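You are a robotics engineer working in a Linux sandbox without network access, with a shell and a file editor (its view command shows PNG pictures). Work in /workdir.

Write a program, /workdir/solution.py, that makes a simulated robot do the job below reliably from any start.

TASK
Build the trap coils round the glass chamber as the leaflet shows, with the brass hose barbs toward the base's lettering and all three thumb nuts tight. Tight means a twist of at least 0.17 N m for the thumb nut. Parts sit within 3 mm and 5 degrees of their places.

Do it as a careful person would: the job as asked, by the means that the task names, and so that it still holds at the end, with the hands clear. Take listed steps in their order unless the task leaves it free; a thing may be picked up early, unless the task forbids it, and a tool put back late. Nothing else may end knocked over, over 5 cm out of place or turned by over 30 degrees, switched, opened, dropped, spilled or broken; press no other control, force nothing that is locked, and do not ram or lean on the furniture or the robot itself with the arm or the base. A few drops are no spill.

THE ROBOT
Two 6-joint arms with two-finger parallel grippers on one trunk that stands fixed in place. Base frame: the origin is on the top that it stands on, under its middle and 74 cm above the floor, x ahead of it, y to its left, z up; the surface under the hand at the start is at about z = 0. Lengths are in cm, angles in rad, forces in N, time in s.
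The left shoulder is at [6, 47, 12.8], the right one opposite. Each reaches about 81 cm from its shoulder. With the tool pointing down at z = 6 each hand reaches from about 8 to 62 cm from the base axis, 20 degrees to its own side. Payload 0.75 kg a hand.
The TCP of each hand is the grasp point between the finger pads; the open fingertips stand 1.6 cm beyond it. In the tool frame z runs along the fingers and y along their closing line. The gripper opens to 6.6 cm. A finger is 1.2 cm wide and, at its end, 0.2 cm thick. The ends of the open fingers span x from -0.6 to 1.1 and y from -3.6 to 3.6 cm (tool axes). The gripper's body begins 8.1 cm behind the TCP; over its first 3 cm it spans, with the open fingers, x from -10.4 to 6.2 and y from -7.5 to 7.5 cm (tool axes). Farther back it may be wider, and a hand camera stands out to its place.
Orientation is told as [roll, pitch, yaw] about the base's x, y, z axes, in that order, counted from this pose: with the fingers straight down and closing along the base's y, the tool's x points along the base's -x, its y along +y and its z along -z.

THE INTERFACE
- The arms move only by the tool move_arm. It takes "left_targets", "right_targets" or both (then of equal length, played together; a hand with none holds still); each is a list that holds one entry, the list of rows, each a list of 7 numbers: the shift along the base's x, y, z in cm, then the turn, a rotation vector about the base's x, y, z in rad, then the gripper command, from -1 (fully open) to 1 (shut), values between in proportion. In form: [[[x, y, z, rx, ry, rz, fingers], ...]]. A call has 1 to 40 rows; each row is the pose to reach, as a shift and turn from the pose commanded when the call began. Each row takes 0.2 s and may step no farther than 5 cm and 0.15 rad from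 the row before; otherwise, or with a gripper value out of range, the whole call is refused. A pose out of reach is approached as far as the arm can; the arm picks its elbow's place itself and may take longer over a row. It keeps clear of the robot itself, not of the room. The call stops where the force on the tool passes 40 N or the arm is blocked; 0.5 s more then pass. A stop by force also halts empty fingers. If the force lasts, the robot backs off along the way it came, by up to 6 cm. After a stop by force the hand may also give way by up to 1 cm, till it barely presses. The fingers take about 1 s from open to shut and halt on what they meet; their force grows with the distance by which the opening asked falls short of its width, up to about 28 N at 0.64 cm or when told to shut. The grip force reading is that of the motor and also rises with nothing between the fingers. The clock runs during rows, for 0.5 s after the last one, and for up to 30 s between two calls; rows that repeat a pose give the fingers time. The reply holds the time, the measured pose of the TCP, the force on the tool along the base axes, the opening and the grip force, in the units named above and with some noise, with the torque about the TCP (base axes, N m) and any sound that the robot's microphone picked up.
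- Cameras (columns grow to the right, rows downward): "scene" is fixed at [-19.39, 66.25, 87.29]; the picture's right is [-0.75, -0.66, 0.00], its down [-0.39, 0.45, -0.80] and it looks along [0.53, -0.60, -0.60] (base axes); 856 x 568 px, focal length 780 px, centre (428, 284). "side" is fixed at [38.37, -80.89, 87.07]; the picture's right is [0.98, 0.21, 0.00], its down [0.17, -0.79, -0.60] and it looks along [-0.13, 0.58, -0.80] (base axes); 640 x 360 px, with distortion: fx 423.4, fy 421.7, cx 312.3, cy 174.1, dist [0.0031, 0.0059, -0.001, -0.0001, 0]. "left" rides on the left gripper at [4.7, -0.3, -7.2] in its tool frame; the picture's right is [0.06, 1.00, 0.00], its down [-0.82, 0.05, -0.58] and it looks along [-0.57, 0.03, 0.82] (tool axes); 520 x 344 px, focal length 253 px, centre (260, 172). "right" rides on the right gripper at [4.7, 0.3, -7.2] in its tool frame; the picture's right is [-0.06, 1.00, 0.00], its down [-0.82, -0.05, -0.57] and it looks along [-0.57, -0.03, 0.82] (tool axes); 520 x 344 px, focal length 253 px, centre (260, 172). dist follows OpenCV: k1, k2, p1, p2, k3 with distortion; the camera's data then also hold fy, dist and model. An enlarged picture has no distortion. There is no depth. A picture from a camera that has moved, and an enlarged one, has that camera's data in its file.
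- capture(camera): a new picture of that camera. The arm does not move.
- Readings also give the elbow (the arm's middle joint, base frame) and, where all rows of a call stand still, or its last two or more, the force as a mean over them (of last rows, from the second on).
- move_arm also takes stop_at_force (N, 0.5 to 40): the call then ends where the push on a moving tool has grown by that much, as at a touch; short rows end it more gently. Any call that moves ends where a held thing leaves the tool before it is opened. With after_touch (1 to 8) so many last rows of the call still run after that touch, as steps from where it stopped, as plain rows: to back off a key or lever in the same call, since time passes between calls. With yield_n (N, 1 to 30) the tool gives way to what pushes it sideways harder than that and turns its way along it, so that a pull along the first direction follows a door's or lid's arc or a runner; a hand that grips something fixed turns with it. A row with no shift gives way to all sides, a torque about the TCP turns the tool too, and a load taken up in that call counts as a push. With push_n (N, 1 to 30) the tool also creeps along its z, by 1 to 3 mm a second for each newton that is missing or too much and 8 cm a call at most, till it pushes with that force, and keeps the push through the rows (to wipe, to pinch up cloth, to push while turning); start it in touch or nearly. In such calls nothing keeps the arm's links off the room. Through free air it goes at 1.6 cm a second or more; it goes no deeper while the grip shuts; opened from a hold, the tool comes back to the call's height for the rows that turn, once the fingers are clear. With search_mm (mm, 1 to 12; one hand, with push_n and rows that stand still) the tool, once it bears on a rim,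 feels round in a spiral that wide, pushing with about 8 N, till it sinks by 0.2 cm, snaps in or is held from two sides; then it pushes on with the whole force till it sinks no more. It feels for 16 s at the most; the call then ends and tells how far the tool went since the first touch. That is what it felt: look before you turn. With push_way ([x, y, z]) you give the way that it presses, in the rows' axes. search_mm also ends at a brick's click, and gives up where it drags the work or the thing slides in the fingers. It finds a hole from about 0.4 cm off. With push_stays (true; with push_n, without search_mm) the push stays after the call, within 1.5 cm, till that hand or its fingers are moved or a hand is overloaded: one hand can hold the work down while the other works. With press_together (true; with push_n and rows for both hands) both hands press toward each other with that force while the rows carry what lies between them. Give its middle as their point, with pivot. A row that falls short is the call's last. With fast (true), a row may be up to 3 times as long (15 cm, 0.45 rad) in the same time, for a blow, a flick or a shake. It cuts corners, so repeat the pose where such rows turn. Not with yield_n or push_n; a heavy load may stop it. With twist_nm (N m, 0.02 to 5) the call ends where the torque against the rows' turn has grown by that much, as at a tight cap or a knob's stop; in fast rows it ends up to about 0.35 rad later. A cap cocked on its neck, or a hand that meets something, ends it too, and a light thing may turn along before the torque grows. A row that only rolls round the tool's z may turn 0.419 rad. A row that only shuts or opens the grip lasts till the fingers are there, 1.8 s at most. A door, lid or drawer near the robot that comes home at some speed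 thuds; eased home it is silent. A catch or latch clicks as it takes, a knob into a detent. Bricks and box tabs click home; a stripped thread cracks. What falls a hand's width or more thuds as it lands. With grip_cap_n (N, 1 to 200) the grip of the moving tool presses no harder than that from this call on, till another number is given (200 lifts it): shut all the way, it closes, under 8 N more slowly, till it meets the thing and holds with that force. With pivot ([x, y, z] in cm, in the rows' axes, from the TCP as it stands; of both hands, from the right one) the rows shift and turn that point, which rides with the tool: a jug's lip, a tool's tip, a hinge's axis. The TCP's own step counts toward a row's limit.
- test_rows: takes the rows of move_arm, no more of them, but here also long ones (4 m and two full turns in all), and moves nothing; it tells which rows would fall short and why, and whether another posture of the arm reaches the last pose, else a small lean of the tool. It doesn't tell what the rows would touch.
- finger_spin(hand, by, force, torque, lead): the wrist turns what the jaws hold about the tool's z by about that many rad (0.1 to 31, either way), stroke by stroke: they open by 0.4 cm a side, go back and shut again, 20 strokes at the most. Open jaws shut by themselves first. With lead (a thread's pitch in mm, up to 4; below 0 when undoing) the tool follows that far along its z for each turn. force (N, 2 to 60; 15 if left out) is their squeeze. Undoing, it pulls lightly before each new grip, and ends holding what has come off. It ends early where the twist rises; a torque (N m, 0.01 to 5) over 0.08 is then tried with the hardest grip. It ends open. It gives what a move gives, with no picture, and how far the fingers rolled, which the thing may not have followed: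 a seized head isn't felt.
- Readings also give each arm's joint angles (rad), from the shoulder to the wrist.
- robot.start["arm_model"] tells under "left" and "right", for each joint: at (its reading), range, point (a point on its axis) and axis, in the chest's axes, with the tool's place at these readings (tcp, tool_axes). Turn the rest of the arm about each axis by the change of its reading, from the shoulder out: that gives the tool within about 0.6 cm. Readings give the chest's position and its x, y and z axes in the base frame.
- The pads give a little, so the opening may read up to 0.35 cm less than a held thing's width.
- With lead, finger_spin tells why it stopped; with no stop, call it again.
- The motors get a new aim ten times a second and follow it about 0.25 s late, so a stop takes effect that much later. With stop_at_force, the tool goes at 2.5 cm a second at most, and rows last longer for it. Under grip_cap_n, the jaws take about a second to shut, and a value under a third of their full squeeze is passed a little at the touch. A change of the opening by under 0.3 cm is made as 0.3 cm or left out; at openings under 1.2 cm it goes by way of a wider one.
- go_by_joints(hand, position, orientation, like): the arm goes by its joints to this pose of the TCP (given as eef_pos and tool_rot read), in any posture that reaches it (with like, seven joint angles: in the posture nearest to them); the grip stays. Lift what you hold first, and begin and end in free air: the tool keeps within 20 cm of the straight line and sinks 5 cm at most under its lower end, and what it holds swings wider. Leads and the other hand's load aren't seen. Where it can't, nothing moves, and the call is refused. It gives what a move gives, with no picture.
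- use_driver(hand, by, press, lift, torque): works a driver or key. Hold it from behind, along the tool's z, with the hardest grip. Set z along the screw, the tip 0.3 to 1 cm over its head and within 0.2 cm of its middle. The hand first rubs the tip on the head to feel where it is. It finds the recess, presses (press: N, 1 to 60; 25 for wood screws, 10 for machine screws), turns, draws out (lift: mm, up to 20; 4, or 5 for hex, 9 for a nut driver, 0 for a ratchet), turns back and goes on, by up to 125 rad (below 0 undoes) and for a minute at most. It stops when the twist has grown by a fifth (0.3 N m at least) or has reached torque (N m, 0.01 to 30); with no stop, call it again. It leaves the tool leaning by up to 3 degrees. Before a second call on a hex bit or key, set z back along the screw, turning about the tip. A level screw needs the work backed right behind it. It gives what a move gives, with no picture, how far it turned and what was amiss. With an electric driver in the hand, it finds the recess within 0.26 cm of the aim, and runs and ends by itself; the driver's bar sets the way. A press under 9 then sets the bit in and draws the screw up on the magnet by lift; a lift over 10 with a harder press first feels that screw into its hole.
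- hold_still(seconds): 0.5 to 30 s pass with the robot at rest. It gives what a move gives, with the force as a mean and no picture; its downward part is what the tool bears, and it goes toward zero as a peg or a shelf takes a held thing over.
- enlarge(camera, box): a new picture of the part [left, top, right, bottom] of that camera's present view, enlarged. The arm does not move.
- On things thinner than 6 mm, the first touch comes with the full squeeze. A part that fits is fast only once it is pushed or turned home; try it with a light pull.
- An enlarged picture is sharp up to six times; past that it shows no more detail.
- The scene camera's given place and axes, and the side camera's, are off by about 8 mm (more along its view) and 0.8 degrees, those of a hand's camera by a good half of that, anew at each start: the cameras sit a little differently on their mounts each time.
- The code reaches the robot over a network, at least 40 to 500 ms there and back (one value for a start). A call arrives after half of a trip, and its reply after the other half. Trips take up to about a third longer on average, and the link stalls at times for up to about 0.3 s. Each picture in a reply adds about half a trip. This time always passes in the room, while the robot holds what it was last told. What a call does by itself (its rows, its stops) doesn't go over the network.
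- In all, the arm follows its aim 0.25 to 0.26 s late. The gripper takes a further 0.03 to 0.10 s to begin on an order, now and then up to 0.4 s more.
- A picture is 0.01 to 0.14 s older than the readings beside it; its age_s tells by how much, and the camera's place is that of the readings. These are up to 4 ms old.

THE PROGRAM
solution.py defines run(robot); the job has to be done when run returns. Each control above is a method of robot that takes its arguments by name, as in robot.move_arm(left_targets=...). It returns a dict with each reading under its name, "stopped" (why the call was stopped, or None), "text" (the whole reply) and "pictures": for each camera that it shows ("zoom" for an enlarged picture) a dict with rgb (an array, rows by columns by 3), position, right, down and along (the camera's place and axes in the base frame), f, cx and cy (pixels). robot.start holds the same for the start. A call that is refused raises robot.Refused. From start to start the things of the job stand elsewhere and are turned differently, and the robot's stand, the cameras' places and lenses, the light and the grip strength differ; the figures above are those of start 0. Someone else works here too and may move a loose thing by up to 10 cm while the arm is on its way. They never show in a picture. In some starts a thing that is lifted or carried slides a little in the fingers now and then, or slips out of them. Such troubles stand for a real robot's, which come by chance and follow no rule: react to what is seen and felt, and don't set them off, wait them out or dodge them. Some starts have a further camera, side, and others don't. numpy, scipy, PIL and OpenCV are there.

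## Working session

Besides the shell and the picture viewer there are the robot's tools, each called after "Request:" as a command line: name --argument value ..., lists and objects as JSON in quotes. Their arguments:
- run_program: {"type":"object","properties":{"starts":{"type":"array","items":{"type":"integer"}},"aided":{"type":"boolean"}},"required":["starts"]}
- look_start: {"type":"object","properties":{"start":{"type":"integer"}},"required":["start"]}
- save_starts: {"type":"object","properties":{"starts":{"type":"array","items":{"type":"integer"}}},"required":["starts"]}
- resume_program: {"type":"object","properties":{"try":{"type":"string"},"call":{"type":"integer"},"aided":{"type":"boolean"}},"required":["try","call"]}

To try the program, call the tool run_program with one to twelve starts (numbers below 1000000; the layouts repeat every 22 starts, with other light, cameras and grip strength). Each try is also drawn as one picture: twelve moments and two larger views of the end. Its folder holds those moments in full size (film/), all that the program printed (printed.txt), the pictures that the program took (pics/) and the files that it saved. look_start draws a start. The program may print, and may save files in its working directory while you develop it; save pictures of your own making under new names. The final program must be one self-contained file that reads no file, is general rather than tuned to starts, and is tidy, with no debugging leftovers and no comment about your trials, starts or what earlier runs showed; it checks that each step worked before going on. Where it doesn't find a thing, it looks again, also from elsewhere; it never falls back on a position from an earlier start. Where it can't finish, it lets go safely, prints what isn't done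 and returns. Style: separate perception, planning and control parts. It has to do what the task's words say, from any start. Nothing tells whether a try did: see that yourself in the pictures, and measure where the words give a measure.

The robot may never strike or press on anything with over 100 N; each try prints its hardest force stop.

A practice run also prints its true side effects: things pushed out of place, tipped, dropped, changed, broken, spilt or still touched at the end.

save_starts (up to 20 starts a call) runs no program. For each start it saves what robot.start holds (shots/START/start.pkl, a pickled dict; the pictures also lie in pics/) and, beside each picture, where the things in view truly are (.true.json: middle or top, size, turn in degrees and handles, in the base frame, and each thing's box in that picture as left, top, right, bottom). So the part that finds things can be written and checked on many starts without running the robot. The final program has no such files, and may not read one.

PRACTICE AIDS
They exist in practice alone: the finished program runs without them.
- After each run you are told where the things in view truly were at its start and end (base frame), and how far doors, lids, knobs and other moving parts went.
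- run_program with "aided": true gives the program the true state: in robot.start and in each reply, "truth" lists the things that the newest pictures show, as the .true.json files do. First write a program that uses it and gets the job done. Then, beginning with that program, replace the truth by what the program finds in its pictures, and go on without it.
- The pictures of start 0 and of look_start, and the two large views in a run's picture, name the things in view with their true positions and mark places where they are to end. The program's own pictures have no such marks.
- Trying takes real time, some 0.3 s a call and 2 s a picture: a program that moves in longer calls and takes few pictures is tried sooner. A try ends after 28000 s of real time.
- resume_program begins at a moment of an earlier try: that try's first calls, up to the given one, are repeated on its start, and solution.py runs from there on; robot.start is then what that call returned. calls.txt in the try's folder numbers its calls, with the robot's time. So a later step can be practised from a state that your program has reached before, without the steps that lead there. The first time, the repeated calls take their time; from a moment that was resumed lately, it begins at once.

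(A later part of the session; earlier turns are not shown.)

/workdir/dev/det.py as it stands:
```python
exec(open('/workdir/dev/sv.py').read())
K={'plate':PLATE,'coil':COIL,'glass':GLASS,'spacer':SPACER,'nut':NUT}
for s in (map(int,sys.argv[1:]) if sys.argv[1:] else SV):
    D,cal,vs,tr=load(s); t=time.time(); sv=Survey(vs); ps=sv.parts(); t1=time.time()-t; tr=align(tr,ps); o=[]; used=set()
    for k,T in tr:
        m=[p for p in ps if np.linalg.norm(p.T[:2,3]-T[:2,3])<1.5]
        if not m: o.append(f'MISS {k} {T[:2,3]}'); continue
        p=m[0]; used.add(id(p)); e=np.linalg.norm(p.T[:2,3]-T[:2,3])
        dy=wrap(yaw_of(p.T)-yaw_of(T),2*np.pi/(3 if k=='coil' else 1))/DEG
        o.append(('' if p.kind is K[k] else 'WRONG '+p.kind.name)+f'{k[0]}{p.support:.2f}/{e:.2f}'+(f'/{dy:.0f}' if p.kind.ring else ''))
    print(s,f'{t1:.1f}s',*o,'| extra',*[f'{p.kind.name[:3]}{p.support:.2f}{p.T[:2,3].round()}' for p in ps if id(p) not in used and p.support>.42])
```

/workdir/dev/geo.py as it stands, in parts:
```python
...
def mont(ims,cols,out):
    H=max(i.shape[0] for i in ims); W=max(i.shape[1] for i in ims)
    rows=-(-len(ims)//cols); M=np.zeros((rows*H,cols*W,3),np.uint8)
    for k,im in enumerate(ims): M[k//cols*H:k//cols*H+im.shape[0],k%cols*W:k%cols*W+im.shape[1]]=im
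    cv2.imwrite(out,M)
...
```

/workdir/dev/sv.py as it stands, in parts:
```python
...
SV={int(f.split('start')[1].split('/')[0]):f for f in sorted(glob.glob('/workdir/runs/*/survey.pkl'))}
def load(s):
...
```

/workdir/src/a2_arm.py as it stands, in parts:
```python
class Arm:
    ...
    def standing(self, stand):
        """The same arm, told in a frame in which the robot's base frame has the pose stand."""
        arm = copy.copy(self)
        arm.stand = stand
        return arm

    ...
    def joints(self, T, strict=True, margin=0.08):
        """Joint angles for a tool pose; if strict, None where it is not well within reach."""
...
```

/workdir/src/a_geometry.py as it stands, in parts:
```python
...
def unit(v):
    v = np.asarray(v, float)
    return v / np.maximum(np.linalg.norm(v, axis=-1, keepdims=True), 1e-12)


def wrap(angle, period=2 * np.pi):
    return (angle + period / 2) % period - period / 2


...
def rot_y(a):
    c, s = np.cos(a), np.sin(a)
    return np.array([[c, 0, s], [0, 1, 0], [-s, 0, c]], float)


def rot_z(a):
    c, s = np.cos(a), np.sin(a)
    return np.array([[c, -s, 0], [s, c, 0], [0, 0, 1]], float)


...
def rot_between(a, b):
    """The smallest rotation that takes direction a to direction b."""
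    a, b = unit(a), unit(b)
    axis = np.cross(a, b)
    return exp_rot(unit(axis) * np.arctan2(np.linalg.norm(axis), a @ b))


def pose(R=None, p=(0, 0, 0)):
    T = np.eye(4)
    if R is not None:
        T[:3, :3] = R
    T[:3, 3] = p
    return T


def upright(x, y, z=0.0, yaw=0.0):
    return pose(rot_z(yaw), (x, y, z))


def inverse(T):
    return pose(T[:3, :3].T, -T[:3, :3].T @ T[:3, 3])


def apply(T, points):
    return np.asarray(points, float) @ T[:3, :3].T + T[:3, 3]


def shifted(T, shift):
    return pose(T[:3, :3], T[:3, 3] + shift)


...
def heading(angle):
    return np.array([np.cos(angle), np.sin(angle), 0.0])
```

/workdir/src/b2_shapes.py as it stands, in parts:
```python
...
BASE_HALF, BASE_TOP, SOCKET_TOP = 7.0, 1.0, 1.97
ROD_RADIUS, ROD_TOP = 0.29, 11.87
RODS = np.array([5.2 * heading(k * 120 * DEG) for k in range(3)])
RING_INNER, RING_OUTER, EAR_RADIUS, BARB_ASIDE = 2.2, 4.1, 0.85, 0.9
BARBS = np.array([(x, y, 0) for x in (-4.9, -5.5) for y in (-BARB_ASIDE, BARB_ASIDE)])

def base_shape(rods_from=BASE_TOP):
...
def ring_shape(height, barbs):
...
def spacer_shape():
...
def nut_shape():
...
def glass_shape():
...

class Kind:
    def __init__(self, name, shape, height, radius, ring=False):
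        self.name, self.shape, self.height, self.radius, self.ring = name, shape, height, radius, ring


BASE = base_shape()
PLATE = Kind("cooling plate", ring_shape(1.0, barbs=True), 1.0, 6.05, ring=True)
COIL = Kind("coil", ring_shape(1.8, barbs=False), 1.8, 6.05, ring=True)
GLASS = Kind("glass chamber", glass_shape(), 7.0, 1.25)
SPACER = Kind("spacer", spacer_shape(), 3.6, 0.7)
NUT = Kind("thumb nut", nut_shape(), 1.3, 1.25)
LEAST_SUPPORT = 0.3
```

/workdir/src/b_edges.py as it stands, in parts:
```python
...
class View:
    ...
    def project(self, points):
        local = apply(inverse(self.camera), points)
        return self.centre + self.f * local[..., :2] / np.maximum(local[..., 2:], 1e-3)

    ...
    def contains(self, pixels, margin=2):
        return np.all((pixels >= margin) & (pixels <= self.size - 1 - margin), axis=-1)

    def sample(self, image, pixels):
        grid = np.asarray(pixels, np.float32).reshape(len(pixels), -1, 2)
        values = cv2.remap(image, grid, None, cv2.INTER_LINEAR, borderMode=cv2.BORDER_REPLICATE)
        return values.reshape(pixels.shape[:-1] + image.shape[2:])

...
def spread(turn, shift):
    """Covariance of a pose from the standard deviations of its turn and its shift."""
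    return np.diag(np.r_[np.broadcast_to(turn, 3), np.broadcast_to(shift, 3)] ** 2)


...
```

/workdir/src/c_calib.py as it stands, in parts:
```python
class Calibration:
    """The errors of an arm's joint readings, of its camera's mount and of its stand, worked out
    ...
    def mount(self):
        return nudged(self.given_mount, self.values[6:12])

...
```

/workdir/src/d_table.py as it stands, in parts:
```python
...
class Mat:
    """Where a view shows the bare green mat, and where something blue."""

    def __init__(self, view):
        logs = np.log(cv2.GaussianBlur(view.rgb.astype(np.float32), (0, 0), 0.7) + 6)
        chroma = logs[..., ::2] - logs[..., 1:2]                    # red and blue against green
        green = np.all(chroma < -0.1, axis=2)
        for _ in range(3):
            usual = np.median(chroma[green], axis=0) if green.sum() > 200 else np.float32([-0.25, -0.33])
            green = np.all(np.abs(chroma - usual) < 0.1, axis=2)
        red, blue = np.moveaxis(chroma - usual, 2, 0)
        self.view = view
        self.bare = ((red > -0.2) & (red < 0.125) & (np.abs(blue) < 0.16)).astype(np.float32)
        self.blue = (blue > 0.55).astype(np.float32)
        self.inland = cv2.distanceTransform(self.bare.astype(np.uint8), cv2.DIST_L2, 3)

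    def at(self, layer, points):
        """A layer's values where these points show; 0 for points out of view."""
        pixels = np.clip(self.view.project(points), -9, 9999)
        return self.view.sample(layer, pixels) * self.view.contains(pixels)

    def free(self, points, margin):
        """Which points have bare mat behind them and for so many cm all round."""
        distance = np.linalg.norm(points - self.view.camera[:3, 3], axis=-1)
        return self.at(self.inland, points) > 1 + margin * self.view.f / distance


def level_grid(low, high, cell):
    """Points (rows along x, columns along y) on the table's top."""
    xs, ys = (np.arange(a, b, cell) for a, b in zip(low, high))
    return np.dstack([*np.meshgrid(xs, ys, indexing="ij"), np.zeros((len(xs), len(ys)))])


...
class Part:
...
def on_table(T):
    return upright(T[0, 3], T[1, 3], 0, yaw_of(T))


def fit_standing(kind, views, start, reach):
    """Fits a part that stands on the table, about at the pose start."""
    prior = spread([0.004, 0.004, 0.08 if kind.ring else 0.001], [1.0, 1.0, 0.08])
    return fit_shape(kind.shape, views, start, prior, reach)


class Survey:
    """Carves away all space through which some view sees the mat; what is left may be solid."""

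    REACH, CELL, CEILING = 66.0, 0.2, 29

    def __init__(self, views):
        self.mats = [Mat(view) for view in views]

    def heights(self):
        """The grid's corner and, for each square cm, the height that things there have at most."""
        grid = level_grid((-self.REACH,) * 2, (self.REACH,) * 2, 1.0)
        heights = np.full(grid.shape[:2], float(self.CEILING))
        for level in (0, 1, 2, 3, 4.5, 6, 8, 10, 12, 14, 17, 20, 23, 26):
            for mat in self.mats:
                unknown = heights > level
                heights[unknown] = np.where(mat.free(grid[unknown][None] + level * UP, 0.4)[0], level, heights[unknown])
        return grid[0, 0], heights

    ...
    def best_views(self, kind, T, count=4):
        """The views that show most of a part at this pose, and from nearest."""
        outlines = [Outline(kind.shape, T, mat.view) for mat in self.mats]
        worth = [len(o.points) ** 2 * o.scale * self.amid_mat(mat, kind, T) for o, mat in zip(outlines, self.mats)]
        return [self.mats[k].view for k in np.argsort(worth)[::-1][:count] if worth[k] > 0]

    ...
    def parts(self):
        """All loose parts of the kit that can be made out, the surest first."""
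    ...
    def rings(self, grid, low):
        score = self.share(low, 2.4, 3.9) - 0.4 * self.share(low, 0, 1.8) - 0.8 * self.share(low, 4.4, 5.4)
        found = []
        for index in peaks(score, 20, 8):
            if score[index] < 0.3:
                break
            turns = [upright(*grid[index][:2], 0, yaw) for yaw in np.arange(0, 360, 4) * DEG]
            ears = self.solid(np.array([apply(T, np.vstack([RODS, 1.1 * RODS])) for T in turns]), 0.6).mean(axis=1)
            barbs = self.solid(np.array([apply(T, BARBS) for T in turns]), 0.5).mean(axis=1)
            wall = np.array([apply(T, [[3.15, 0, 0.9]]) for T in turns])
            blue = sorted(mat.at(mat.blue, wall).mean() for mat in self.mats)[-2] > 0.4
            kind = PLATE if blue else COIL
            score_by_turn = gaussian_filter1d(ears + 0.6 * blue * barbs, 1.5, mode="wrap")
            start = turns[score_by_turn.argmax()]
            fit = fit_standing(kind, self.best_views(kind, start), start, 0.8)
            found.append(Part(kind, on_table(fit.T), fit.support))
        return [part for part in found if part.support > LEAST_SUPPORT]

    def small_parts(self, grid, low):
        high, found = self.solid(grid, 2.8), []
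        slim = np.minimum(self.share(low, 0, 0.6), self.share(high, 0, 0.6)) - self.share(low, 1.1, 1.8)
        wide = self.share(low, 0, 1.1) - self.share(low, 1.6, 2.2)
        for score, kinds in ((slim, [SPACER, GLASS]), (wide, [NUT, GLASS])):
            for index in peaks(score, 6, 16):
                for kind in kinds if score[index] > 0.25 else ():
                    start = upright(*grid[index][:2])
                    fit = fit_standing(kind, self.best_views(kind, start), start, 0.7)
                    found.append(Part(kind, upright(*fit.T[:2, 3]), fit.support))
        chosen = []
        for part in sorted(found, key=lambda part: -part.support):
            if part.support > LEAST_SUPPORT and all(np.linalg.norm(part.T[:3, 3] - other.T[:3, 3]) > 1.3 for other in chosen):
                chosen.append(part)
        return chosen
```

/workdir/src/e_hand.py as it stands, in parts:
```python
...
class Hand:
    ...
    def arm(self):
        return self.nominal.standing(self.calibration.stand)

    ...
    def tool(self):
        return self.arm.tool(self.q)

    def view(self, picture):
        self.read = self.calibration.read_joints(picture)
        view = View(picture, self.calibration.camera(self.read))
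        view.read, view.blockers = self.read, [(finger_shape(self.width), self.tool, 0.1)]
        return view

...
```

View /tmp/m.png

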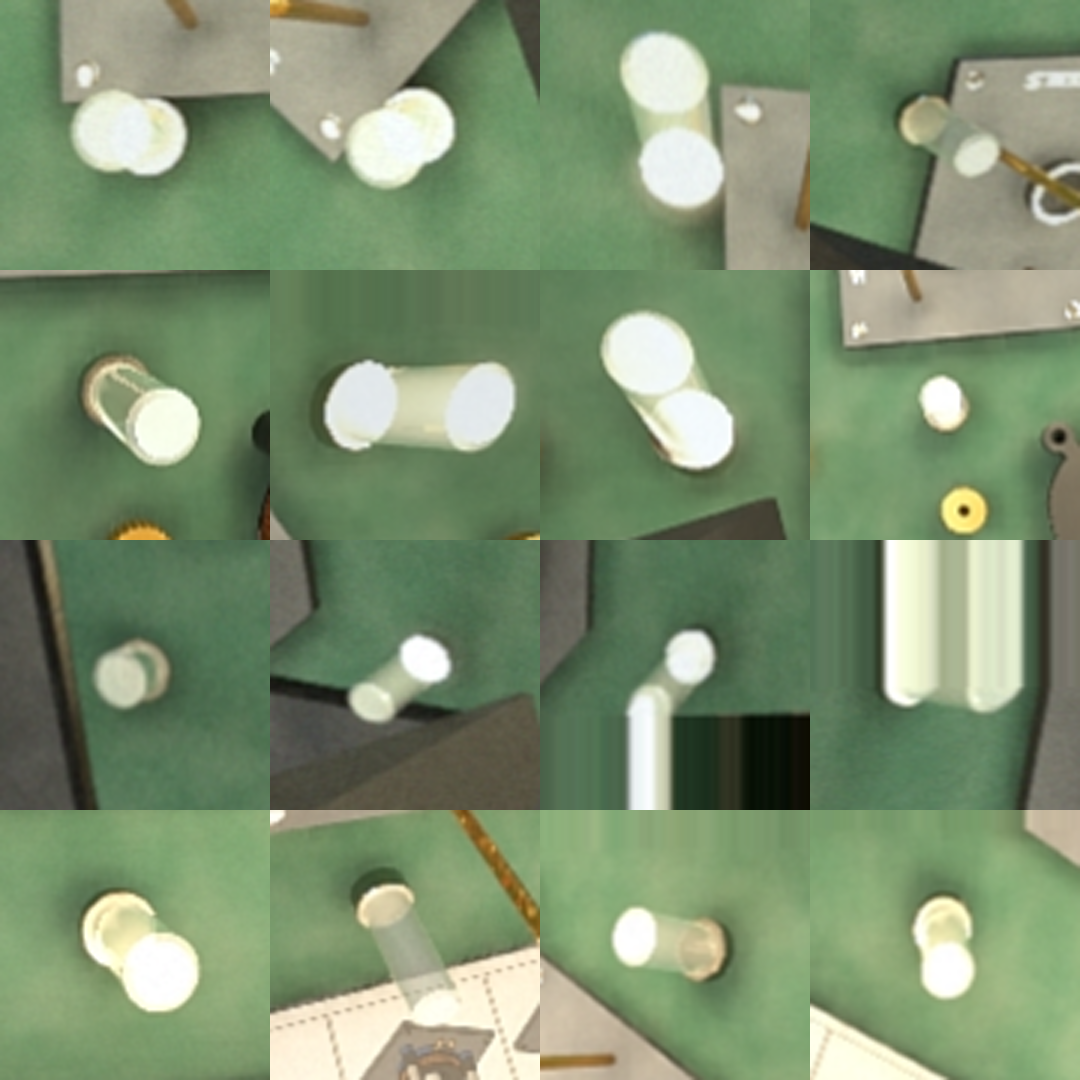

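```bash
cd /workdir; git init -q . 2>/dev/null; mv src/e_hand.py src/f_hand.py; python3 - <<'E'
s=open('/workdir/src/d_table.py').read()
s=s.replace('"""Where a view shows the bare green mat, and where something blue."""','"""Where a view shows the bare green mat, and where something blue or brass."""')
s=s.replace("        self.inland =","        self.brass = ((red > 0.22) & (blue < 0.0)).astype(np.float32)\n        self.inland =")
s=s.replace('''            barbs = self.solid(np.array([apply(T, BARBS) for T in turns]), 0.5).mean(axis=1)
''','')
s=s.replace('''            score_by_turn = gaussian_filter1d(ears + 0.6 * blue * barbs, 1.5, mode="wrap")
            start = turns[score_by_turn.argmax()]
            fit = fit_standing(kind, self.best_views(kind, start), start, 0.8)
            found.append(Part(kind, on_table(fit.T), fit.support))
''','''            start = turns[gaussian_filter1d(ears, 1.5, mode="wrap").argmax()]
            if kind is PLATE:
                start = by_barbs(self.mats, start)
            fit = fit_standing(kind, self.best_views(kind, start), start, 0.8)
            found.append(Part(kind, on_table(fit.T), fit.support))
''')
s=s.replace('''class Survey:''','''def by_barbs(mats, T):
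    """Of a cooling plate's three like poses, the one that has the hose barbs where they are seen."""
    poses = [T @ upright(0, 0, 0, k * 120 * DEG) for k in range(3)]
    barbs = np.array([apply(P, BARBS) for P in poses])
    return poses[np.argmax(sum(mat.at(mat.brass, barbs).sum(axis=1) for mat in mats))]


class Survey:''')
s=s.replace("for part in sorted(found, key=lambda part: -part.support):\n            if","for part in sorted(found, key=lambda part: -part.support - 0.25 * (part.kind is GLASS)):    # its foot is like a nut\n            if")
s=s.replace('''        """The grid's corner and, for each square cm, the height that things there have at most."""
        grid = level_grid((-self.REACH,) * 2, (self.REACH,) * 2, 1.0)''','''        """A grid of 1 cm and the height that things have at most at each of its points."""
        grid = level_grid((-90, -90), (90, 90), 1.0)''')
s=s.replace("        return grid[0, 0], heights","        return grid, heights")
s=s.replace("mat.free(grid[unknown][None] + level * UP, 0.4)[0], level, heights[unknown])","mat.free(grid[unknown] + level * UP, 0.4), level, heights[unknown])")
s=s.replace('''        pixels = np.clip(self.view.project(points), -9, 9999)
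        return self.view.sample(layer, pixels) * self.view.contains(pixels)''','''        pixels = self.view.project(points)
        values, shown = np.zeros(pixels.shape[:-1], np.float32), self.view.contains(pixels)
        values[shown] = map_coordinates(layer, pixels[shown].T[::-1], order=1)
        return values''')
s=s.replace("REACH, CELL, CEILING = 66.0, 0.2, 29","REACH, CELL, CEILING = 56.0, 0.2, 29")
open('/workdir/src/d_table.py','w').write(s)
s=open('/workdir/src/b2_shapes.py').read()
s=s.replace("BARBS = np.array([(x, y, 0) for x in (-4.9, -5.5) for y in (-BARB_ASIDE, BARB_ASIDE)])","BARBS = np.array([(x, y, 0.55) for x in (-4.6, -4.9, -5.2, -5.5) for y in (-BARB_ASIDE, BARB_ASIDE)])")
a=s.index('class Kind')
s=s[:a]+'''class Kind:
    """A sort of part. Its symmetry tells in how many turns about its axis it looks the same."""

    def __init__(self, name, shape, height, radius, symmetry):
        self.name, self.shape, self.height, self.radius = name, shape, height, radius
        self.ring = symmetry <= 3
        self.turns = [upright(0, 0, 0, 2 * np.pi * k / symmetry) for k in range(symmetry)]


BASE = base_shape()
PLATE = Kind("cooling plate", ring_shape(1.0, barbs=True), 1.0, 6.05, 1)
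COIL = Kind("coil", ring_shape(1.8, barbs=False), 1.8, 6.05, 3)
GLASS = Kind("glass chamber", glass_shape(), 7.0, 1.25, 24)
SPACER = Kind("spacer", spacer_shape(), 3.6, 0.7, 24)
NUT = Kind("thumb nut", nut_shape(), 1.3, 1.25, 24)
LEAST_SUPPORT = 0.5                         # share of a shape's edges that have to be seen to trust a fit


'''
open('/workdir/src/b2_shapes.py','w').write(s)
E
cat > src/e_plan.py <<'E'
# ======================================================================================
# PLANNING
# ======================================================================================
class Seat:
    """A place in the stack. The part enters at the height entry and is let go so far above T."""

    def __init__(self, name, kind, T, entry=ROD_TOP, let_go=0.05):
        self.name, self.kind, self.T, self.entry, self.let_go = name, kind, T, entry, let_go


def leaflet_steps():
    def on_rods(kind, height, **more):
        return [Seat(f"{kind.name} {k + 1}", kind, upright(x, y, height), **more) for k, (x, y, _) in enumerate(RODS)]

    return [Seat("lower cooling plate", PLATE, upright(0, 0, 1.0), let_go=0.6),      # the fingers stay above the socket
            Seat("lower coil", COIL, upright(0, 0, 2.0), let_go=0.15),
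            Seat("glass chamber", GLASS, upright(0, 0, 1.0), entry=SOCKET_TOP),
            *on_rods(SPACER, 3.8),
            Seat("upper coil", COIL, upright(0, 0, 7.4), let_go=0.15),
            Seat("upper cooling plate", PLATE, upright(0, 0, 9.2)),
            *on_rods(NUT, 10.2, let_go=0.5)]                                         # there the thread begins


class Grip:
    """A way to hold a part: the tool's pose in the part's frame, and what speaks against it."""

    def __init__(self, T, cost):
        self.T, self.cost = T, cost


def ring_grips(sectors, tip):
    """One finger inside the ring's wall and one outside, between two ears."""
    for sector, aside, side, lean in itertools.product(sectors, (0, -12, 12, -20, 20, -28, 28), (-90, 90), (0, -12, 12, -24, 24)):
        R = rot_z((sector + aside + side) * DEG) @ rot_y(lean * DEG) @ DOWNWARD
        tips = (RING_INNER + RING_OUTER) / 2 * heading((sector + aside) * DEG) + (tip + 0.3 * abs(lean) * DEG) * UP
        yield Grip(pose(R, tips - R @ (0.25, 0, 1.6)), (lean / 22) ** 2 + (aside / 45) ** 2)


def round_grips(tips, leans, middle=0.2):
    """The part between the pads, with the fingertips at one of these heights."""
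    for (rank, tip), lean in itertools.product(enumerate(tips), leans):
        R = rot_y(lean * DEG) @ DOWNWARD
        yield Grip(pose(R, (tip + 0.6 + 0.3 * abs(lean) * DEG) * UP - R @ (middle, 0, 1.0)), (lean / 26) ** 2 + 0.4 * rank)


class Handling:
    """How a kind is taken: its grips, its width in them, the openings before and after, the squeeze."""

    def __init__(self, grips, width, opening, release, force=200):
        self.grips = sorted(grips, key=lambda grip: grip.cost)
        self.width, self.opening, self.release, self.force = width, opening, release, force


HANDLING = {
    PLATE: Handling(ring_grips((60, -60), 0.35), 1.9, 3.4, 2.7),
    COIL: Handling(ring_grips((60,), 0.7), 1.9, 3.4, 2.7),
    GLASS: Handling(round_grips((5.3,), (0, -10, 10, -20)), 2.0, 3.6, 2.8, force=12),
    SPACER: Handling(round_grips((1.8, 2.4), (0, -12, 12, -24, 24, -35)), 1.3, 3.0, 2.4),
    NUT: Handling(round_grips((0.3,), (0, -10, 10, -20, 20)), 2.4, 3.8, 3.3),
}


def block_points(near, far, spacing):
    """Points on the near end and the sides of a block between two rectangles (x0, x1, y0, y1, z)."""
    points = []
    for k, (x0, x1, y0, y1, z) in enumerate(np.linspace(near, far, int((near[4] - far[4]) / spacing / 2) + 2)):
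        xs, ys = (np.linspace(a, b, int((b - a) / spacing) + 2) for a, b in ((x0, x1), (y0, y1)))
        points += [(x, y, z) for x in xs for y in ys if k == 0 or x in (x0, x1) or y in (y0, y1)]
    return points


def hand_points(opening, camera, spacing):
    """Points on the outside of the gripper, its camera and the wrist, in the tool's frame."""
    half, (x, y, z) = opening / 2, camera
    finger = np.array(block_points((-0.25, 0.85, half, half + 0.2, 1.6), (-1, 2, half, half + 2.45, -4), 0.7 * spacing)
                      + block_points((-1, 2, half, half + 4, -3.9), (-1.6, 2.2, half, half + 4, -7.8), 1.5 * spacing))
    body = (block_points((-3.3, 1.7, -7.5, 7.5, -7.86), (-3.3, 1.7, -7.5, 7.5, -11), spacing)
            + block_points((-10.4, -3.3, -3.5, 3.5, -8.5), (-10.4, -3.3, -3.5, 3.5, -14), 1.3 * spacing)
            + block_points((1.7, 5.6, -0.6, 0.6, -7.6), (1.7, 6.2, -0.6, 0.6, -11), spacing)
            + block_points((x - 0.6, x + 0.7, y - 0.7, y + 0.7, z + 0.5), (x - 0.6, x + 1.4, y - 0.8, y + 0.8, z - 1.5), spacing)
            + block_points((-5, 6.2, -5, 5, -11), (-4, 4, -4, 4, -24), 2.5))
    return np.vstack([finger, finger * [1, -1, 1], body])


class Room:
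    """Tells how far points are from the known things, and from whatever else the survey left solid."""

    FAR = 4.0

    def __init__(self, survey, loose, placed):
        self.loose, self.placed = loose, placed
        self.grid, heights = survey.heights()
        heights[(np.abs(self.grid).max(axis=2) < BASE_HALF + 2.5) & (heights < 21)] = 0
        for part in loose:
            near = np.linalg.norm(self.grid - part.T[:3, 3], axis=2) < part.kind.radius + 1.5 + 0.7 * part.kind.height
            heights[near & (heights < part.kind.height + 6)] = 0
        solid = np.arange(survey.CEILING + 10) + 0.5 < heights[..., None]
        self.field = np.where(solid, 0.5 - distance_transform_edt(solid), distance_transform_edt(~solid) - 0.5)

    def to_known(self, points, without=None):
        gaps = np.minimum(points[:, 2], self.FAR)
        things = [(part.kind.shape, part.T, part.kind.radius + part.kind.height / 2, part.kind.height / 2)
                  for part in self.loose + self.placed if part is not without]
        for shape, T, radius, middle in things + [(BASE, np.eye(4), 11.5, 5.0)]:
            near = np.sum((points - apply(T, middle * UP)) ** 2, axis=1) < (radius + self.FAR) ** 2
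            if near.any():
                gaps[near] = np.minimum(gaps[near], shape.distance(apply(inverse(T), points[near])))
        return gaps

    def to_unknown(self, points):
        return map_coordinates(self.field, (points - self.grid[0, 0] - 0.5 * UP).T, order=1, mode="nearest")


class Plan:
    """A part is taken at the pose start with a grip, and let go at the pose end."""

    def __init__(self, part, grip, start, end, cost):
        self.part, self.grip, self.start, self.end, self.cost = part, grip, start, end, cost


class Planner:
    """Chooses grips, ways and viewpoints for one arm. Without a room it keeps above everything."""

    LOOK_FROM = 7.0                         # a part is looked at from so far above its grip
    HIGH = 33.0                             # nothing on the table reaches up to the TCP at this height

    def __init__(self, calibration, room=None):
        self.calibration, self.room = calibration, room
        self.arm = calibration.arm.standing(calibration.stand)
        self.shoulder = apply(self.arm.stand, self.arm.shoulder) * [1, 1, 0]

    def outside(self, opening, spacing=0.7):
        return hand_points(opening, self.calibration.mount[:3, 3], spacing)

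    # ---- grips
    def crowding(self, T, points, without=None):
        """A cost for how near the hand at T comes to other things; infinite if it would touch."""
        placed = apply(T, points)
        wanted = np.interp(-points[:, 2], (-1.6, 0, 8), (0.25, 0.6, 0.9))
        known = np.min(self.room.to_known(placed, without) / wanted)
        unknown = np.min(self.room.to_unknown(placed))
        if known < 0.1 or unknown < -3:
            return np.inf
        return 3 * max(1 - known, 0) ** 2 + 0.15 * max(2 - known, 0) + 0.2 * max(2 - unknown, 0) ** 2

    def awkwardness(self, T, rise):
        """A cost for the arm's posture at T and so far above it; infinite if out of reach."""
        cost = 0.0
        for height in (0, rise):
            q = self.arm.joints(shifted(T, height * UP))
            if q is None or abs(q[5]) > 2.75:
                return np.inf
            cost += 0.02 * abs(q[5]) + 1.5 * max(0.55 - q[2], 0) + 0.3 * max(abs(q[3]) - 0.4, 0)
        return cost

    def best_pose(self, poses, grip, rise, points, without):
        best, lowest = None, np.inf
        for T in poses:
            cost = self.awkwardness(T @ grip.T, rise)
            if cost < lowest:
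                cost += self.crowding(T @ grip.T, points, without)
            if cost < lowest:
                best, lowest = T, cost
        return best, lowest

    def transfer(self, part, ends, rise):
        """The best plan to bring the part to one of the poses ends, coming down by rise; or None."""
        handling, best = HANDLING[part.kind], None
        opened, released = self.outside(handling.opening), self.outside(handling.release)
        for grip in handling.grips:
            if best and grip.cost > best.cost:
                break
            start, taking = self.best_pose([part.T @ turn for turn in part.kind.turns], grip, self.LOOK_FROM, opened, part)
            end, leaving = self.best_pose(ends if taking < np.inf else [], grip, rise, released, part)
            if grip.cost + taking + leaving < (best.cost if best else np.inf):
                best = Plan(part, grip, start, end, grip.cost + taking + leaving)
        return best

    def to_seat(self, part, seat):
        end = shifted(seat.T, seat.let_go * UP)
        return self.transfer(part, [end @ turn for turn in part.kind.turns], seat.entry + 1.5 - end[2, 3])

    def roomy_spots(self, kind, other, without=None):
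        """Poses for setting a part down on bare mat within easy reach of this arm and the other."""
        points = self.room.grid[::2, ::2].reshape(-1, 3)
        strain = sum(np.maximum(np.abs(np.linalg.norm(points - planner.shoulder, axis=1) - 39) - 11, 0) for planner in (self, other))
        points, strain = points[strain < 14], strain[strain < 14]
        gaps = np.minimum(self.room.to_unknown(points + 0.5 * UP), np.abs(points).max(axis=1) - BASE_HALF - 1)
        for part in self.room.loose:
            if part is not without:
                gaps = np.minimum(gaps, np.linalg.norm(points - part.T[:3, 3], axis=1) - part.kind.radius)
        worth = np.where(gaps > kind.radius + 1.2, np.minimum(gaps - kind.radius, 7) - 0.35 * strain, -np.inf)
        best = [k for k in np.argsort(-worth)[:6:2] if worth[k] > -np.inf]
        return [upright(*points[k, :2], 0, yaw) for k in best for yaw in np.arange(0, 360, 45) * DEG]

    # ---- ways
    def drawn_in(self, T, radius=np.inf):
        """Joint angles for T, or for the nearest pose toward the shoulder that is within reach and radius."""
        outward = T[:3, 3] * [1, 1, 0] - self.shoulder
        distance = np.linalg.norm(outward)
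        way = 1.0 if distance < 30 else -1.0
        for change in min(radius - distance, 0) + way * np.arange(0, 30, 1.0):
            q = self.arm.joints(shifted(T, change * unit(outward)), margin=0.03)
            if q is not None:
                return q
        return None

    def ascent(self, q, lowest, radius, points):
        """Waypoints from q straight up till the lowest of the points is at that height, then inward."""
        T, path = self.arm.tool(q), [q]
        rise = max(lowest - apply(T, points)[:, 2].min(), 0)
        steps = [self.drawn_in(shifted(T, height * UP)) for height in np.linspace(0, rise, int(rise / 2) + 2)[1:]] if rise else []
        for step in steps + ([self.drawn_in(shifted(T, rise * UP), radius)] if radius < np.inf else []):
            if step is not None:
                path.append(np.r_[step[:5], path[-1][5] + wrap(step[5] - path[-1][5])])
        return path

    def route(self, start, goal, points, without=None):
        """Joint waypoints from start to goal that keep the points (tool frame) best clear of everything."""
        best, lowest = None, np.inf
        for level, radius in itertools.product((9.5, 14.5, 21, 30.5) if self.room else (30.5,), (np.inf, 46, 38, 30)):
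            corners = self.ascent(start, level, radius, points) + self.ascent(goal, level, radius, points)[::-1]
            path = [q for a, b in zip(corners, corners[1:]) for q in np.linspace(a, b, int(np.abs(b - a).max() / 0.08) + 2)[1:]]
            tools = np.array([self.arm.tool(q) for q in [start] + path])
            steps = np.linalg.norm(np.diff(tools[:, :3, 3], axis=0), axis=1)
            cost = 0.02 * steps.sum()
            if self.room and cost < lowest:
                swept = np.concatenate([apply(T, points) for T in tools[1:]])
                known, unknown = (gaps.reshape(len(path), -1).min(axis=1)
                                  for gaps in (self.room.to_known(swept, without), self.room.to_unknown(swept)))
                cost += (steps + 0.3) @ (np.maximum(2.5 - known, 0) ** 2 + 0.3 * np.maximum(3 - unknown, 0) ** 2)
            if cost < lowest:
                best, lowest = path, cost
        return best

    # ---- viewpoints
    def sweep(self, twist=0.0):
        """High poses from which the camera sees all of the table that the arm works on."""
        inward = -np.sign(self.arm.shoulder[1])
        for radius, waist, lean, roll in ((30, 5, 0, 0), (18, 0, 6, 0), (18, 65, 6, 0), (30, 80, 0, 0), (28, 65, -6, 150),
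                                          (38, 45, 0, 90), (30, 45, 0, 0), (44, 72, -9, 0), (44, 55, -14, 0), (38, 62, 0, -90),
                                          (44, 30, -9, 0), (44, 0, -9, 0), (38, -12, 0, 90), (36, 15, 0, -90)):
            waist = inward * (waist * DEG + twist)
            R = rot_z(waist) @ rot_y(lean * DEG) @ rot_z(inward * roll * DEG) @ DOWNWARD
            T = pose(R, self.arm.shoulder * [1, 1, 0] + radius * heading(waist) + self.HIGH * UP)
            q = self.arm.joints(self.arm.stand @ T)
            if q is not None:
                yield q

    def base_viewpoints(self):
        """Joint angles from which the camera has the base in the free part of its picture, and its distances."""
        found, points, free_view = [], self.outside(6.6, 2.0), unit([-0.36, 0, 0.93])
        for slant, side, distance, spin in itertools.product((8, 22, 38, 50), range(0, 360, 45), (25, 33, 44, 52), range(0, 360, 45)):
            back, R = rot_z(side * DEG) @ rot_y(slant * DEG) @ UP, rot_z(spin * DEG) @ DOWNWARD
            R = rot_between(R @ free_view, -back) @ R
            T = pose(R, 3 * UP + distance * back - R @ self.calibration.mount[:3, 3])
            q = self.arm.joints(T)
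            if q is not None and R[2, 2] < -0.72:
                placed = apply(T, points)
                if placed[:, 2].min() > 30 or self.room and placed[:, 2].min() > 15 and self.room.to_unknown(placed).min() > 4:
                    found.append((q, distance))
        return found

    def most_telling(self, viewpoints, q):
        """Of these viewpoints, the index of the one that would teach the calibration most."""
        gains = []
        for there, distance in viewpoints:
            slopes, noise = self.calibration.slopes(there), spread(0.004 * DEG * distance, 0.0014 * distance)
            gain = np.linalg.slogdet(np.eye(6) + np.linalg.solve(noise, slopes @ self.calibration.covariance @ slopes.T))[1]
            gains.append(gain - 0.25 * np.abs(there - q).max())
        return int(np.argmax(gains))


E
python3 dev/det.py
cat > dev/pl.py <<'E'
exec(open('/workdir/dev/sv.py').read())
ims=[]
for s in (map(int,sys.argv[1:]) if sys.argv[1:] else SV):
    D,cal,vs,tr=load(s); sv=Survey(vs); ps=sv.parts(); t=time.time(); room=Room(sv,ps,[]); t1=time.time()-t; pl=Planner(cal,room); o=[]; t=time.time()
    cl=Calibration(Arm(D['start'],'left'),D['start'],cal.stand); pl2=Planner(cl,room)
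    ims.append(cv2.resize(np.clip((room.field<0).sum(2)*8+60*(room.field[...,0]<0),0,255).astype(np.uint8)[50:135,45:160],None,fx=4,fy=4,interpolation=0)[...,None].repeat(3,2))
    for seat in leaflet_steps():
        c=[p for p in room.loose if p.kind is seat.kind]; plans=[p for p in (pl.to_seat(p,seat) for p in c) if p]
        b=min(plans,key=lambda p:p.cost) if plans else None
        if b: o.append(f'{seat.kind.name[:3]}{b.cost:.1f}/{np.arccos(-b.grip.T[2,2])/DEG:.0f}'); part=b.part
        else: o.append(f'{seat.kind.name[:3]}NONE'); part=c[0]
        if not b or b.cost>2.5:
            for h in(pl,pl2):
                r=h.transfer(part,h.roomy_spots(part.kind,pl,part),7); o.append(f'[{r.cost:.1f} {part.T[:2,3].round()}>{r.end[:2,3]}]' if r else '[-]')
        room.loose.remove(part); room.placed.append(Part(seat.kind,seat.T))
    print(s,f'{t1:.1f} {time.time()-t:.1f}s',*o)
mont(ims,4,'/tmp/m.png')
E
python3 dev/pl.py
```

```text
16 5.8s p0.87/0.04/0 c0.88/0.05/-0 p0.88/0.05/-0 c0.89/0.07/-0 g0.80/0.01 s0.64/0.16 s0.86/0.04 s0.89/0.05 n0.87/0.01 n0.93/0.05 n0.92/0.02 | extra
3 5.6s p0.88/0.10/0 c0.86/0.03/0 p0.87/0.06/0 c0.85/0.02/-0 g0.68/0.01 s0.78/0.07 s0.69/0.07 s0.62/0.07 n0.84/0.04 n0.92/0.06 n0.84/0.07 | extra
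0 5.6s p0.88/0.04/-0 c0.87/0.04/-0 p0.86/0.02/-0 c0.80/0.06/-0 g0.62/0.03 s0.82/0.07 s0.79/0.03 s0.91/0.02 n0.84/0.02 n0.90/0.04 n0.83/0.02 | extra
1 5.5s p0.81/0.04/-0 c0.91/0.07/-0 p0.89/0.03/-0 c0.81/0.02/0 g0.77/0.05 s0.97/0.06 s0.99/0.05 s0.94/0.04 n0.87/0.07 n0.87/0.07 n0.88/0.03 | extra
10 5.6s p0.83/0.04/-0 c0.91/0.01/0 p0.88/0.02/-0 c0.82/0.01/0 g0.67/0.02 s0.73/0.10 s0.81/0.03 s0.91/0.07 n0.87/0.04 n0.91/0.02 n0.86/0.02 | extra
13 5.2s p0.86/0.03/-0 c0.79/0.02/0 p0.89/0.04/0 c0.89/0.05/0 g0.61/0.06 s0.88/0.05 s0.84/0.02 s0.91/0.03 n0.88/0.03 n0.89/0.02 n0.88/0.03 | extra
14 5.6s p0.80/0.05/0 c0.85/0.03/-0 p0.84/0.05/0 c0.82/0.04/-0 g0.75/0.03 s0.81/0.05 s0.78/0.05 s0.86/0.04 n0.84/0.05 n0.84/0.10 n0.83/0.06 | extra
15 5.7s p0.84/0.01/0 c0.85/0.04/-0 p0.85/0.01/1 c0.81/0.04/0 g0.70/0.05 s0.91/0.04 s0.83/0.07 s0.81/0.10 n0.85/0.03 n0.84/0.06 n0.92/0.08 | extra
19 5.6s p0.80/0.06/0 c0.88/0.02/0 p0.80/0.02/0 c0.71/0.05/-0 g0.65/0.09 s0.85/0.03 s0.72/0.05 s0.87/0.02 n0.77/0.03 n0.89/0.02 n0.90/0.06 | extra
2 5.8s p0.84/0.05/0 c0.85/0.06/0 p0.86/0.02/-0 c0.83/0.05/0 g0.71/0.02 s0.77/0.03 s0.94/0.01 s0.70/0.05 n0.85/0.05 n0.84/0.02 n0.88/0.00 | extra
16 1.0 2.8s cooNONE [1.2 [ -3. -28.]>[-30.   0.]] [-] coi0.7/0 gla0.1/0 spa0.3/12 spa0.9/24 spaNONE [-] [-] coi0.6/0 coo0.3/0 thu0.2/0 thu0.4/10 thu0.6/10
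3 1.1 2.9s cooNONE [0.2 [-22.   5.]>[-22.   4.]] [0.4 [-22.   5.]>[-18.  20.]] coi0.6/12 gla0.4/10 spa0.1/0 spa6.2/35 [6.2 [17. 25.]>[-28.   4.]] [1.2 [17. 25.]>[-18.  18.]] spaNONE [-] [1.3 [ 2. 36.]>[-18.  18.]] coi0.1/0 coo0.6/12 thu0.2/0 thu0.7/10 thu0.8/20
0 1.4 3.3s cooNONE [0.3 [-18.   8.]>[-16.  20.]] [0.6 [-18.   8.]>[-14.  20.]] coi0.7/12 gla0.1/0 spa1.0/24 spa2.1/24 spa2.8/35 [2.8 [15. 26.]>[-22.  14.]] [0.4 [15. 26.]>[-20.  20.]] coi0.1/0 coo0.8/12 thu0.1/0 thu0.3/0 thu0.5/0
1 1.4 3.8s cooNONE [0.3 [  1. -26.]>[-22.   4.]] [-] coi0.7/0 gla1.8/10 spa0.2/0 spa0.3/0 spa2.5/24 coi0.4/0 coo0.1/0 thu0.1/0 thu0.2/0 thu0.4/10
10 1.4 2.4s cooNONE [0.2 [-17.  -4.]>[-24.   2.]] [-] coi0.8/12 gla0.3/10 spa0.5/12 spa2.0/35 spaNONE [-] [4.5 [23. 26.]>[-24.  28.]] coi0.2/0 coo0.1/0 thu0.1/0 thu0.2/0 thu0.4/10
13 1.4 2.4s cooNONE [3.6 [-13. -35.]>[-28.   2.]] [-] coi0.7/0 gla0.1/0 spa0.1/0 spa0.1/0 spa0.3/12 coi1.6/24 coo0.2/0 thu0.1/0 thu0.1/0 thu0.7/20
14 1.4 2.7s cooNONE [0.2 [-14. -11.]>[-28.  -2.]] [-] coi1.0/12 gla0.1/0 spa0.1/0 spa0.9/24 spa0.9/24 coi0.6/0 coo0.1/0 thu0.2/0 thu0.7/20 thu0.8/20
15 1.4 4.0s cooNONE [1.4 [-25.  -4.]>[-30.   2.]] [-] coi0.7/12 gla0.6/10 spa0.1/0 spa0.3/12 spa2.5/35 coi0.1/0 coo0.1/0 thu0.1/0 thu0.2/0 thu3.3/20 [3.5 [ 15. -33.]>[-32.   4.]] [-]
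19 1.3 3.1s cooNONE [0.2 [-5. 19.]>[-12.  20.]] [0.2 [-5. 19.]>[-12.  18.]] coi0.7/12 gla2.7/10 [2.7 [-13. -34.]>[-6. 16.]] [-] spa0.4/12 spa0.4/12 spa2.0/35 coi1.5/0 coo0.1/0 thu0.1/0 thu0.1/0 thu0.2/0
2 1.3 4.4s cooNONE [0.3 [-21.  -8.]>[-26.   2.]] [-] coi0.8/12 gla0.1/0 spa1.1/24 spa2.5/24 [2.5 [15.  6.]>[-30.   2.]] [-] spaNONE [-] [1.1 [15. 29.]>[-22.  22.]] coi0.6/12 coo0.4/0 thu0.1/0 thu0.2/0 thu1.4/20
```

View /tmp/m.png

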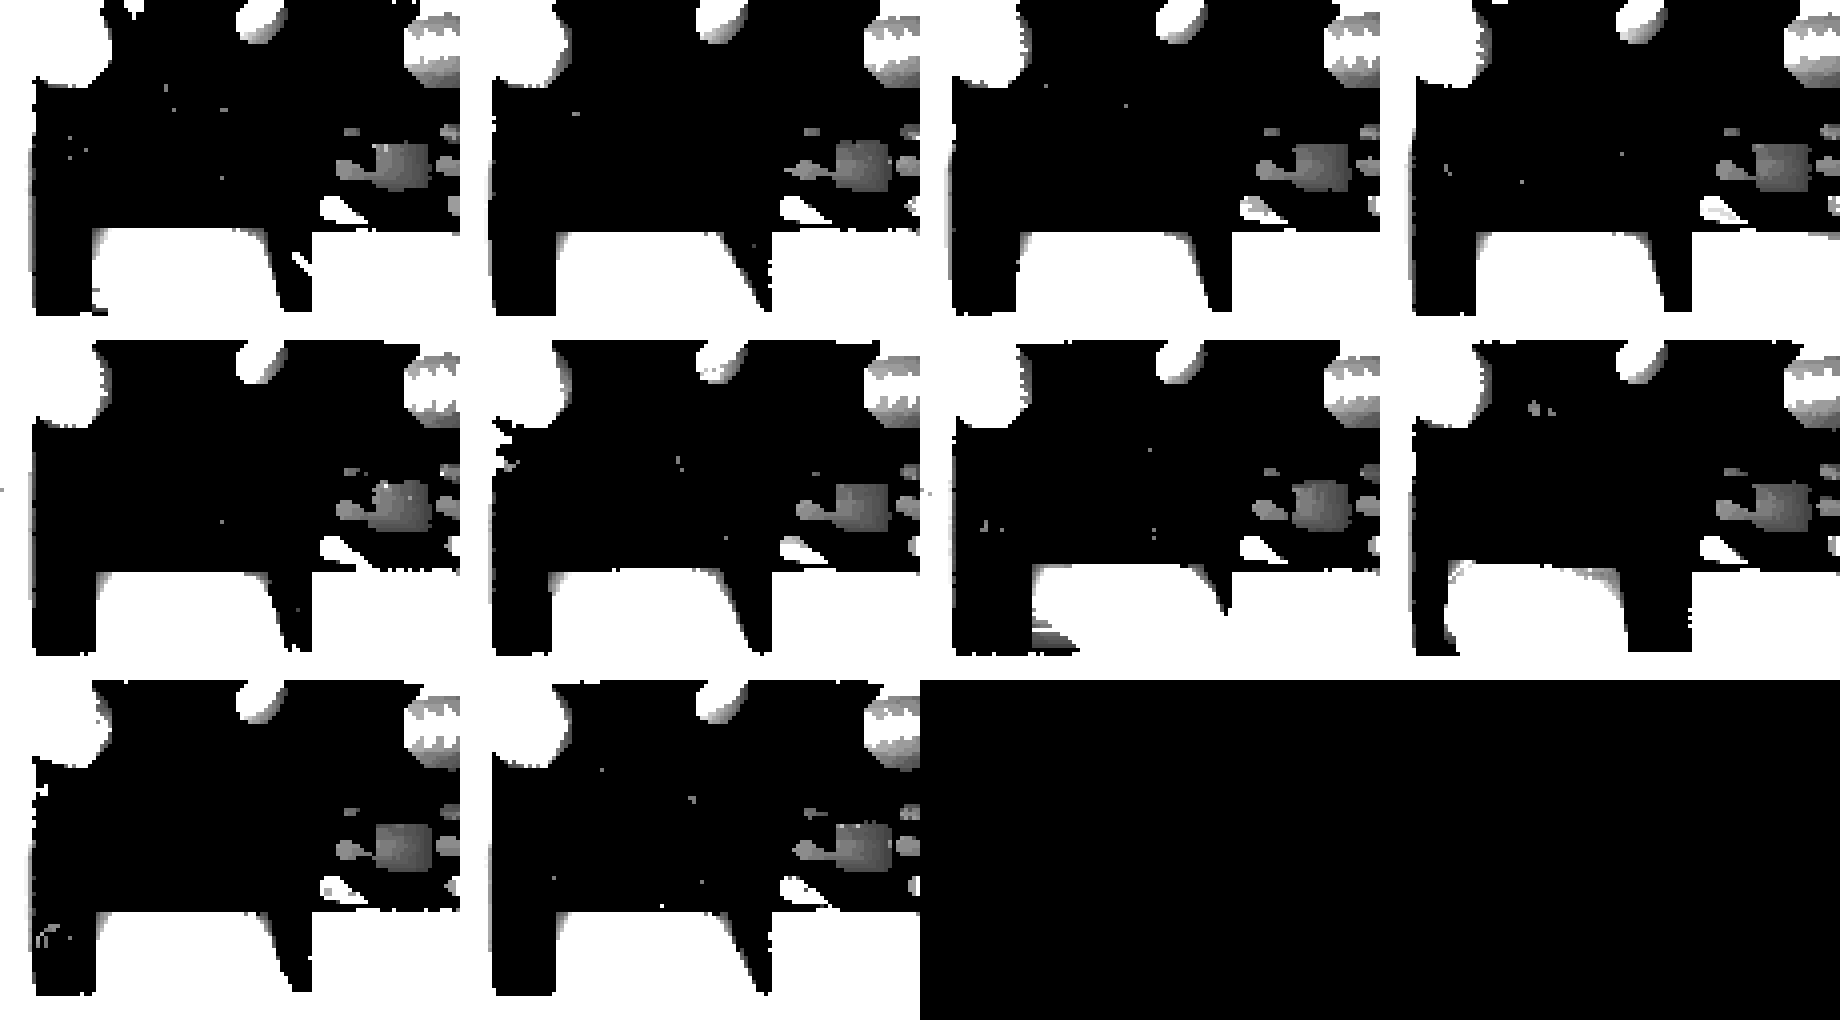

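```bash
cd /workdir; cat > /tmp/t.py <<'E'
exec(open('/workdir/dev/sv.py').read())
D,cal,vs,tr=load(0); print(cal.mount[:3,3])
for kind,z in((PLATE,1.6),(COIL,2.15)):
  pts=hand_points(2.7,cal.mount[:3,3],.7); wanted=np.interp(-pts[:, 2], (-1.6, 0, 8), (0.25, 0.6, 0.9)); o=[]
  for g in HANDLING[kind].grips:
    T=upright(0,0,z)@g.T; d=BASE.distance(apply(T,pts)); tip=pts[:,2]>-2; r=d/wanted; k=np.argmin(np.where(tip,9,r)); az=np.arctan2(*apply(g.T,(0,0,1.6))[1::-1])/DEG
    if az>0 and r[k]>.3: print(kind.name,round(az),'ctr',inverse(g.T)[:3,3],'lean',round(np.arcsin(g.T[2,0])/DEG),'tip',r[tip].min().round(2),'body',r[k].round(2),pts[k],round(g.cost,2))
print(len(pts))
E
python3 /tmp/t.py
```

```text
[ 5.2   0.73 -6.96]
cooling plate 44 ctr [ 0.34 -3.15  2.  ] lean -12 tip -0.02 body 0.55 [-2.67 -7.5  -7.86] 0.37
cooling plate 76 ctr [0.34 3.15 2.  ] lean -12 tip -0.02 body 0.55 [-2.67  7.5  -7.86] 0.37
cooling plate 37 ctr [0.25 3.15 1.95] lean 0 tip -0.08 body 0.35 [-5.08  2.62 -8.5 ] 0.39
cooling plate 83 ctr [ 0.25 -3.15  1.95] lean 0 tip -0.08 body 0.35 [-5.08 -2.62 -8.5 ] 0.39
cooling plate 36 ctr [ 0.34 -3.15  2.  ] lean -12 tip -0.02 body 0.46 [-3.3  -7.5  -7.86] 0.5
cooling plate 84 ctr [0.34 3.15 2.  ] lean -12 tip -0.02 body 0.46 [-3.3   7.5  -7.86] 0.5
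cooling plate 28 ctr [ 0.34 -3.15  2.  ] lean -12 tip -0.02 body 0.82 [-3.3  -7.5  -7.86] 0.68
cooling plate 92 ctr [0.34 3.15 2.  ] lean -12 tip -0.02 body 0.82 [-3.3   7.5  -7.86] 0.68
coil 55 ctr [ 0.25 -3.15  2.3 ] lean 0 tip 3.52 body 0.34 [ 4.95 -0.6  -7.6 ] 0.0
coil 43 ctr [ 0.25 -3.15  2.3 ] lean 0 tip 3.52 body 0.66 [-3.3  -0.   -7.86] 0.07
coil 53 ctr [0.25 3.15 2.3 ] lean 0 tip 3.52 body 0.34 [ 4.3 -0.6 -7.6] 0.07
coil 35 ctr [ 0.25 -3.15  2.3 ] lean 0 tip 3.47 body 0.63 [-3.3   0.68 -7.86] 0.2
coil 45 ctr [0.25 3.15 2.3 ] lean 0 tip 3.02 body 0.34 [ 3.65 -0.6  -7.6 ] 0.2
coil 75 ctr [ 0.25 -3.15  2.3 ] lean 0 tip 3.02 body 0.34 [ 3.65  0.6  -7.6 ] 0.2
coil 85 ctr [0.25 3.15 2.3 ] lean 0 tip 3.47 body 0.61 [ 5.15  1.48 -7.46] 0.2
coil 44 ctr [ 0.41 -3.15  2.35] lean -12 tip 3.27 body 0.8 [ 3.65 -0.6  -7.6 ] 0.37
coil 76 ctr [0.41 3.15 2.35] lean -12 tip 3.27 body 0.8 [ 3.65  0.6  -7.6 ] 0.37
coil 27 ctr [ 0.25 -3.15  2.3 ] lean 0 tip 2.48 body 0.63 [-2.67  1.36 -7.86] 0.39
coil 37 ctr [0.25 3.15 2.3 ] lean 0 tip 2.02 body 0.55 [ 3.  -0.6 -7.6] 0.39
coil 83 ctr [ 0.25 -3.15  2.3 ] lean 0 tip 2.02 body 0.55 [ 3.   0.6 -7.6] 0.39
coil 93 ctr [0.25 3.15 2.3 ] lean 0 tip 2.48 body 0.63 [-2.67 -1.36 -7.86] 0.39
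coil 36 ctr [ 0.41 -3.15  2.35] lean -12 tip 3.27 body 1.1 [ 2.2  -2.35 -7.8 ] 0.5
coil 84 ctr [0.41 3.15 2.35] lean -12 tip 3.27 body 1.04 [ 4.6   1.43 -6.46] 0.5
coil 28 ctr [ 0.41 -3.15  2.35] lean -12 tip 3.27 body 1.24 [ 2.2  -3.35 -7.8 ] 0.68
coil 92 ctr [0.41 3.15 2.35] lean -12 tip 3.27 body 1.24 [ 2.2   3.35 -7.8 ] 0.68
1119
```

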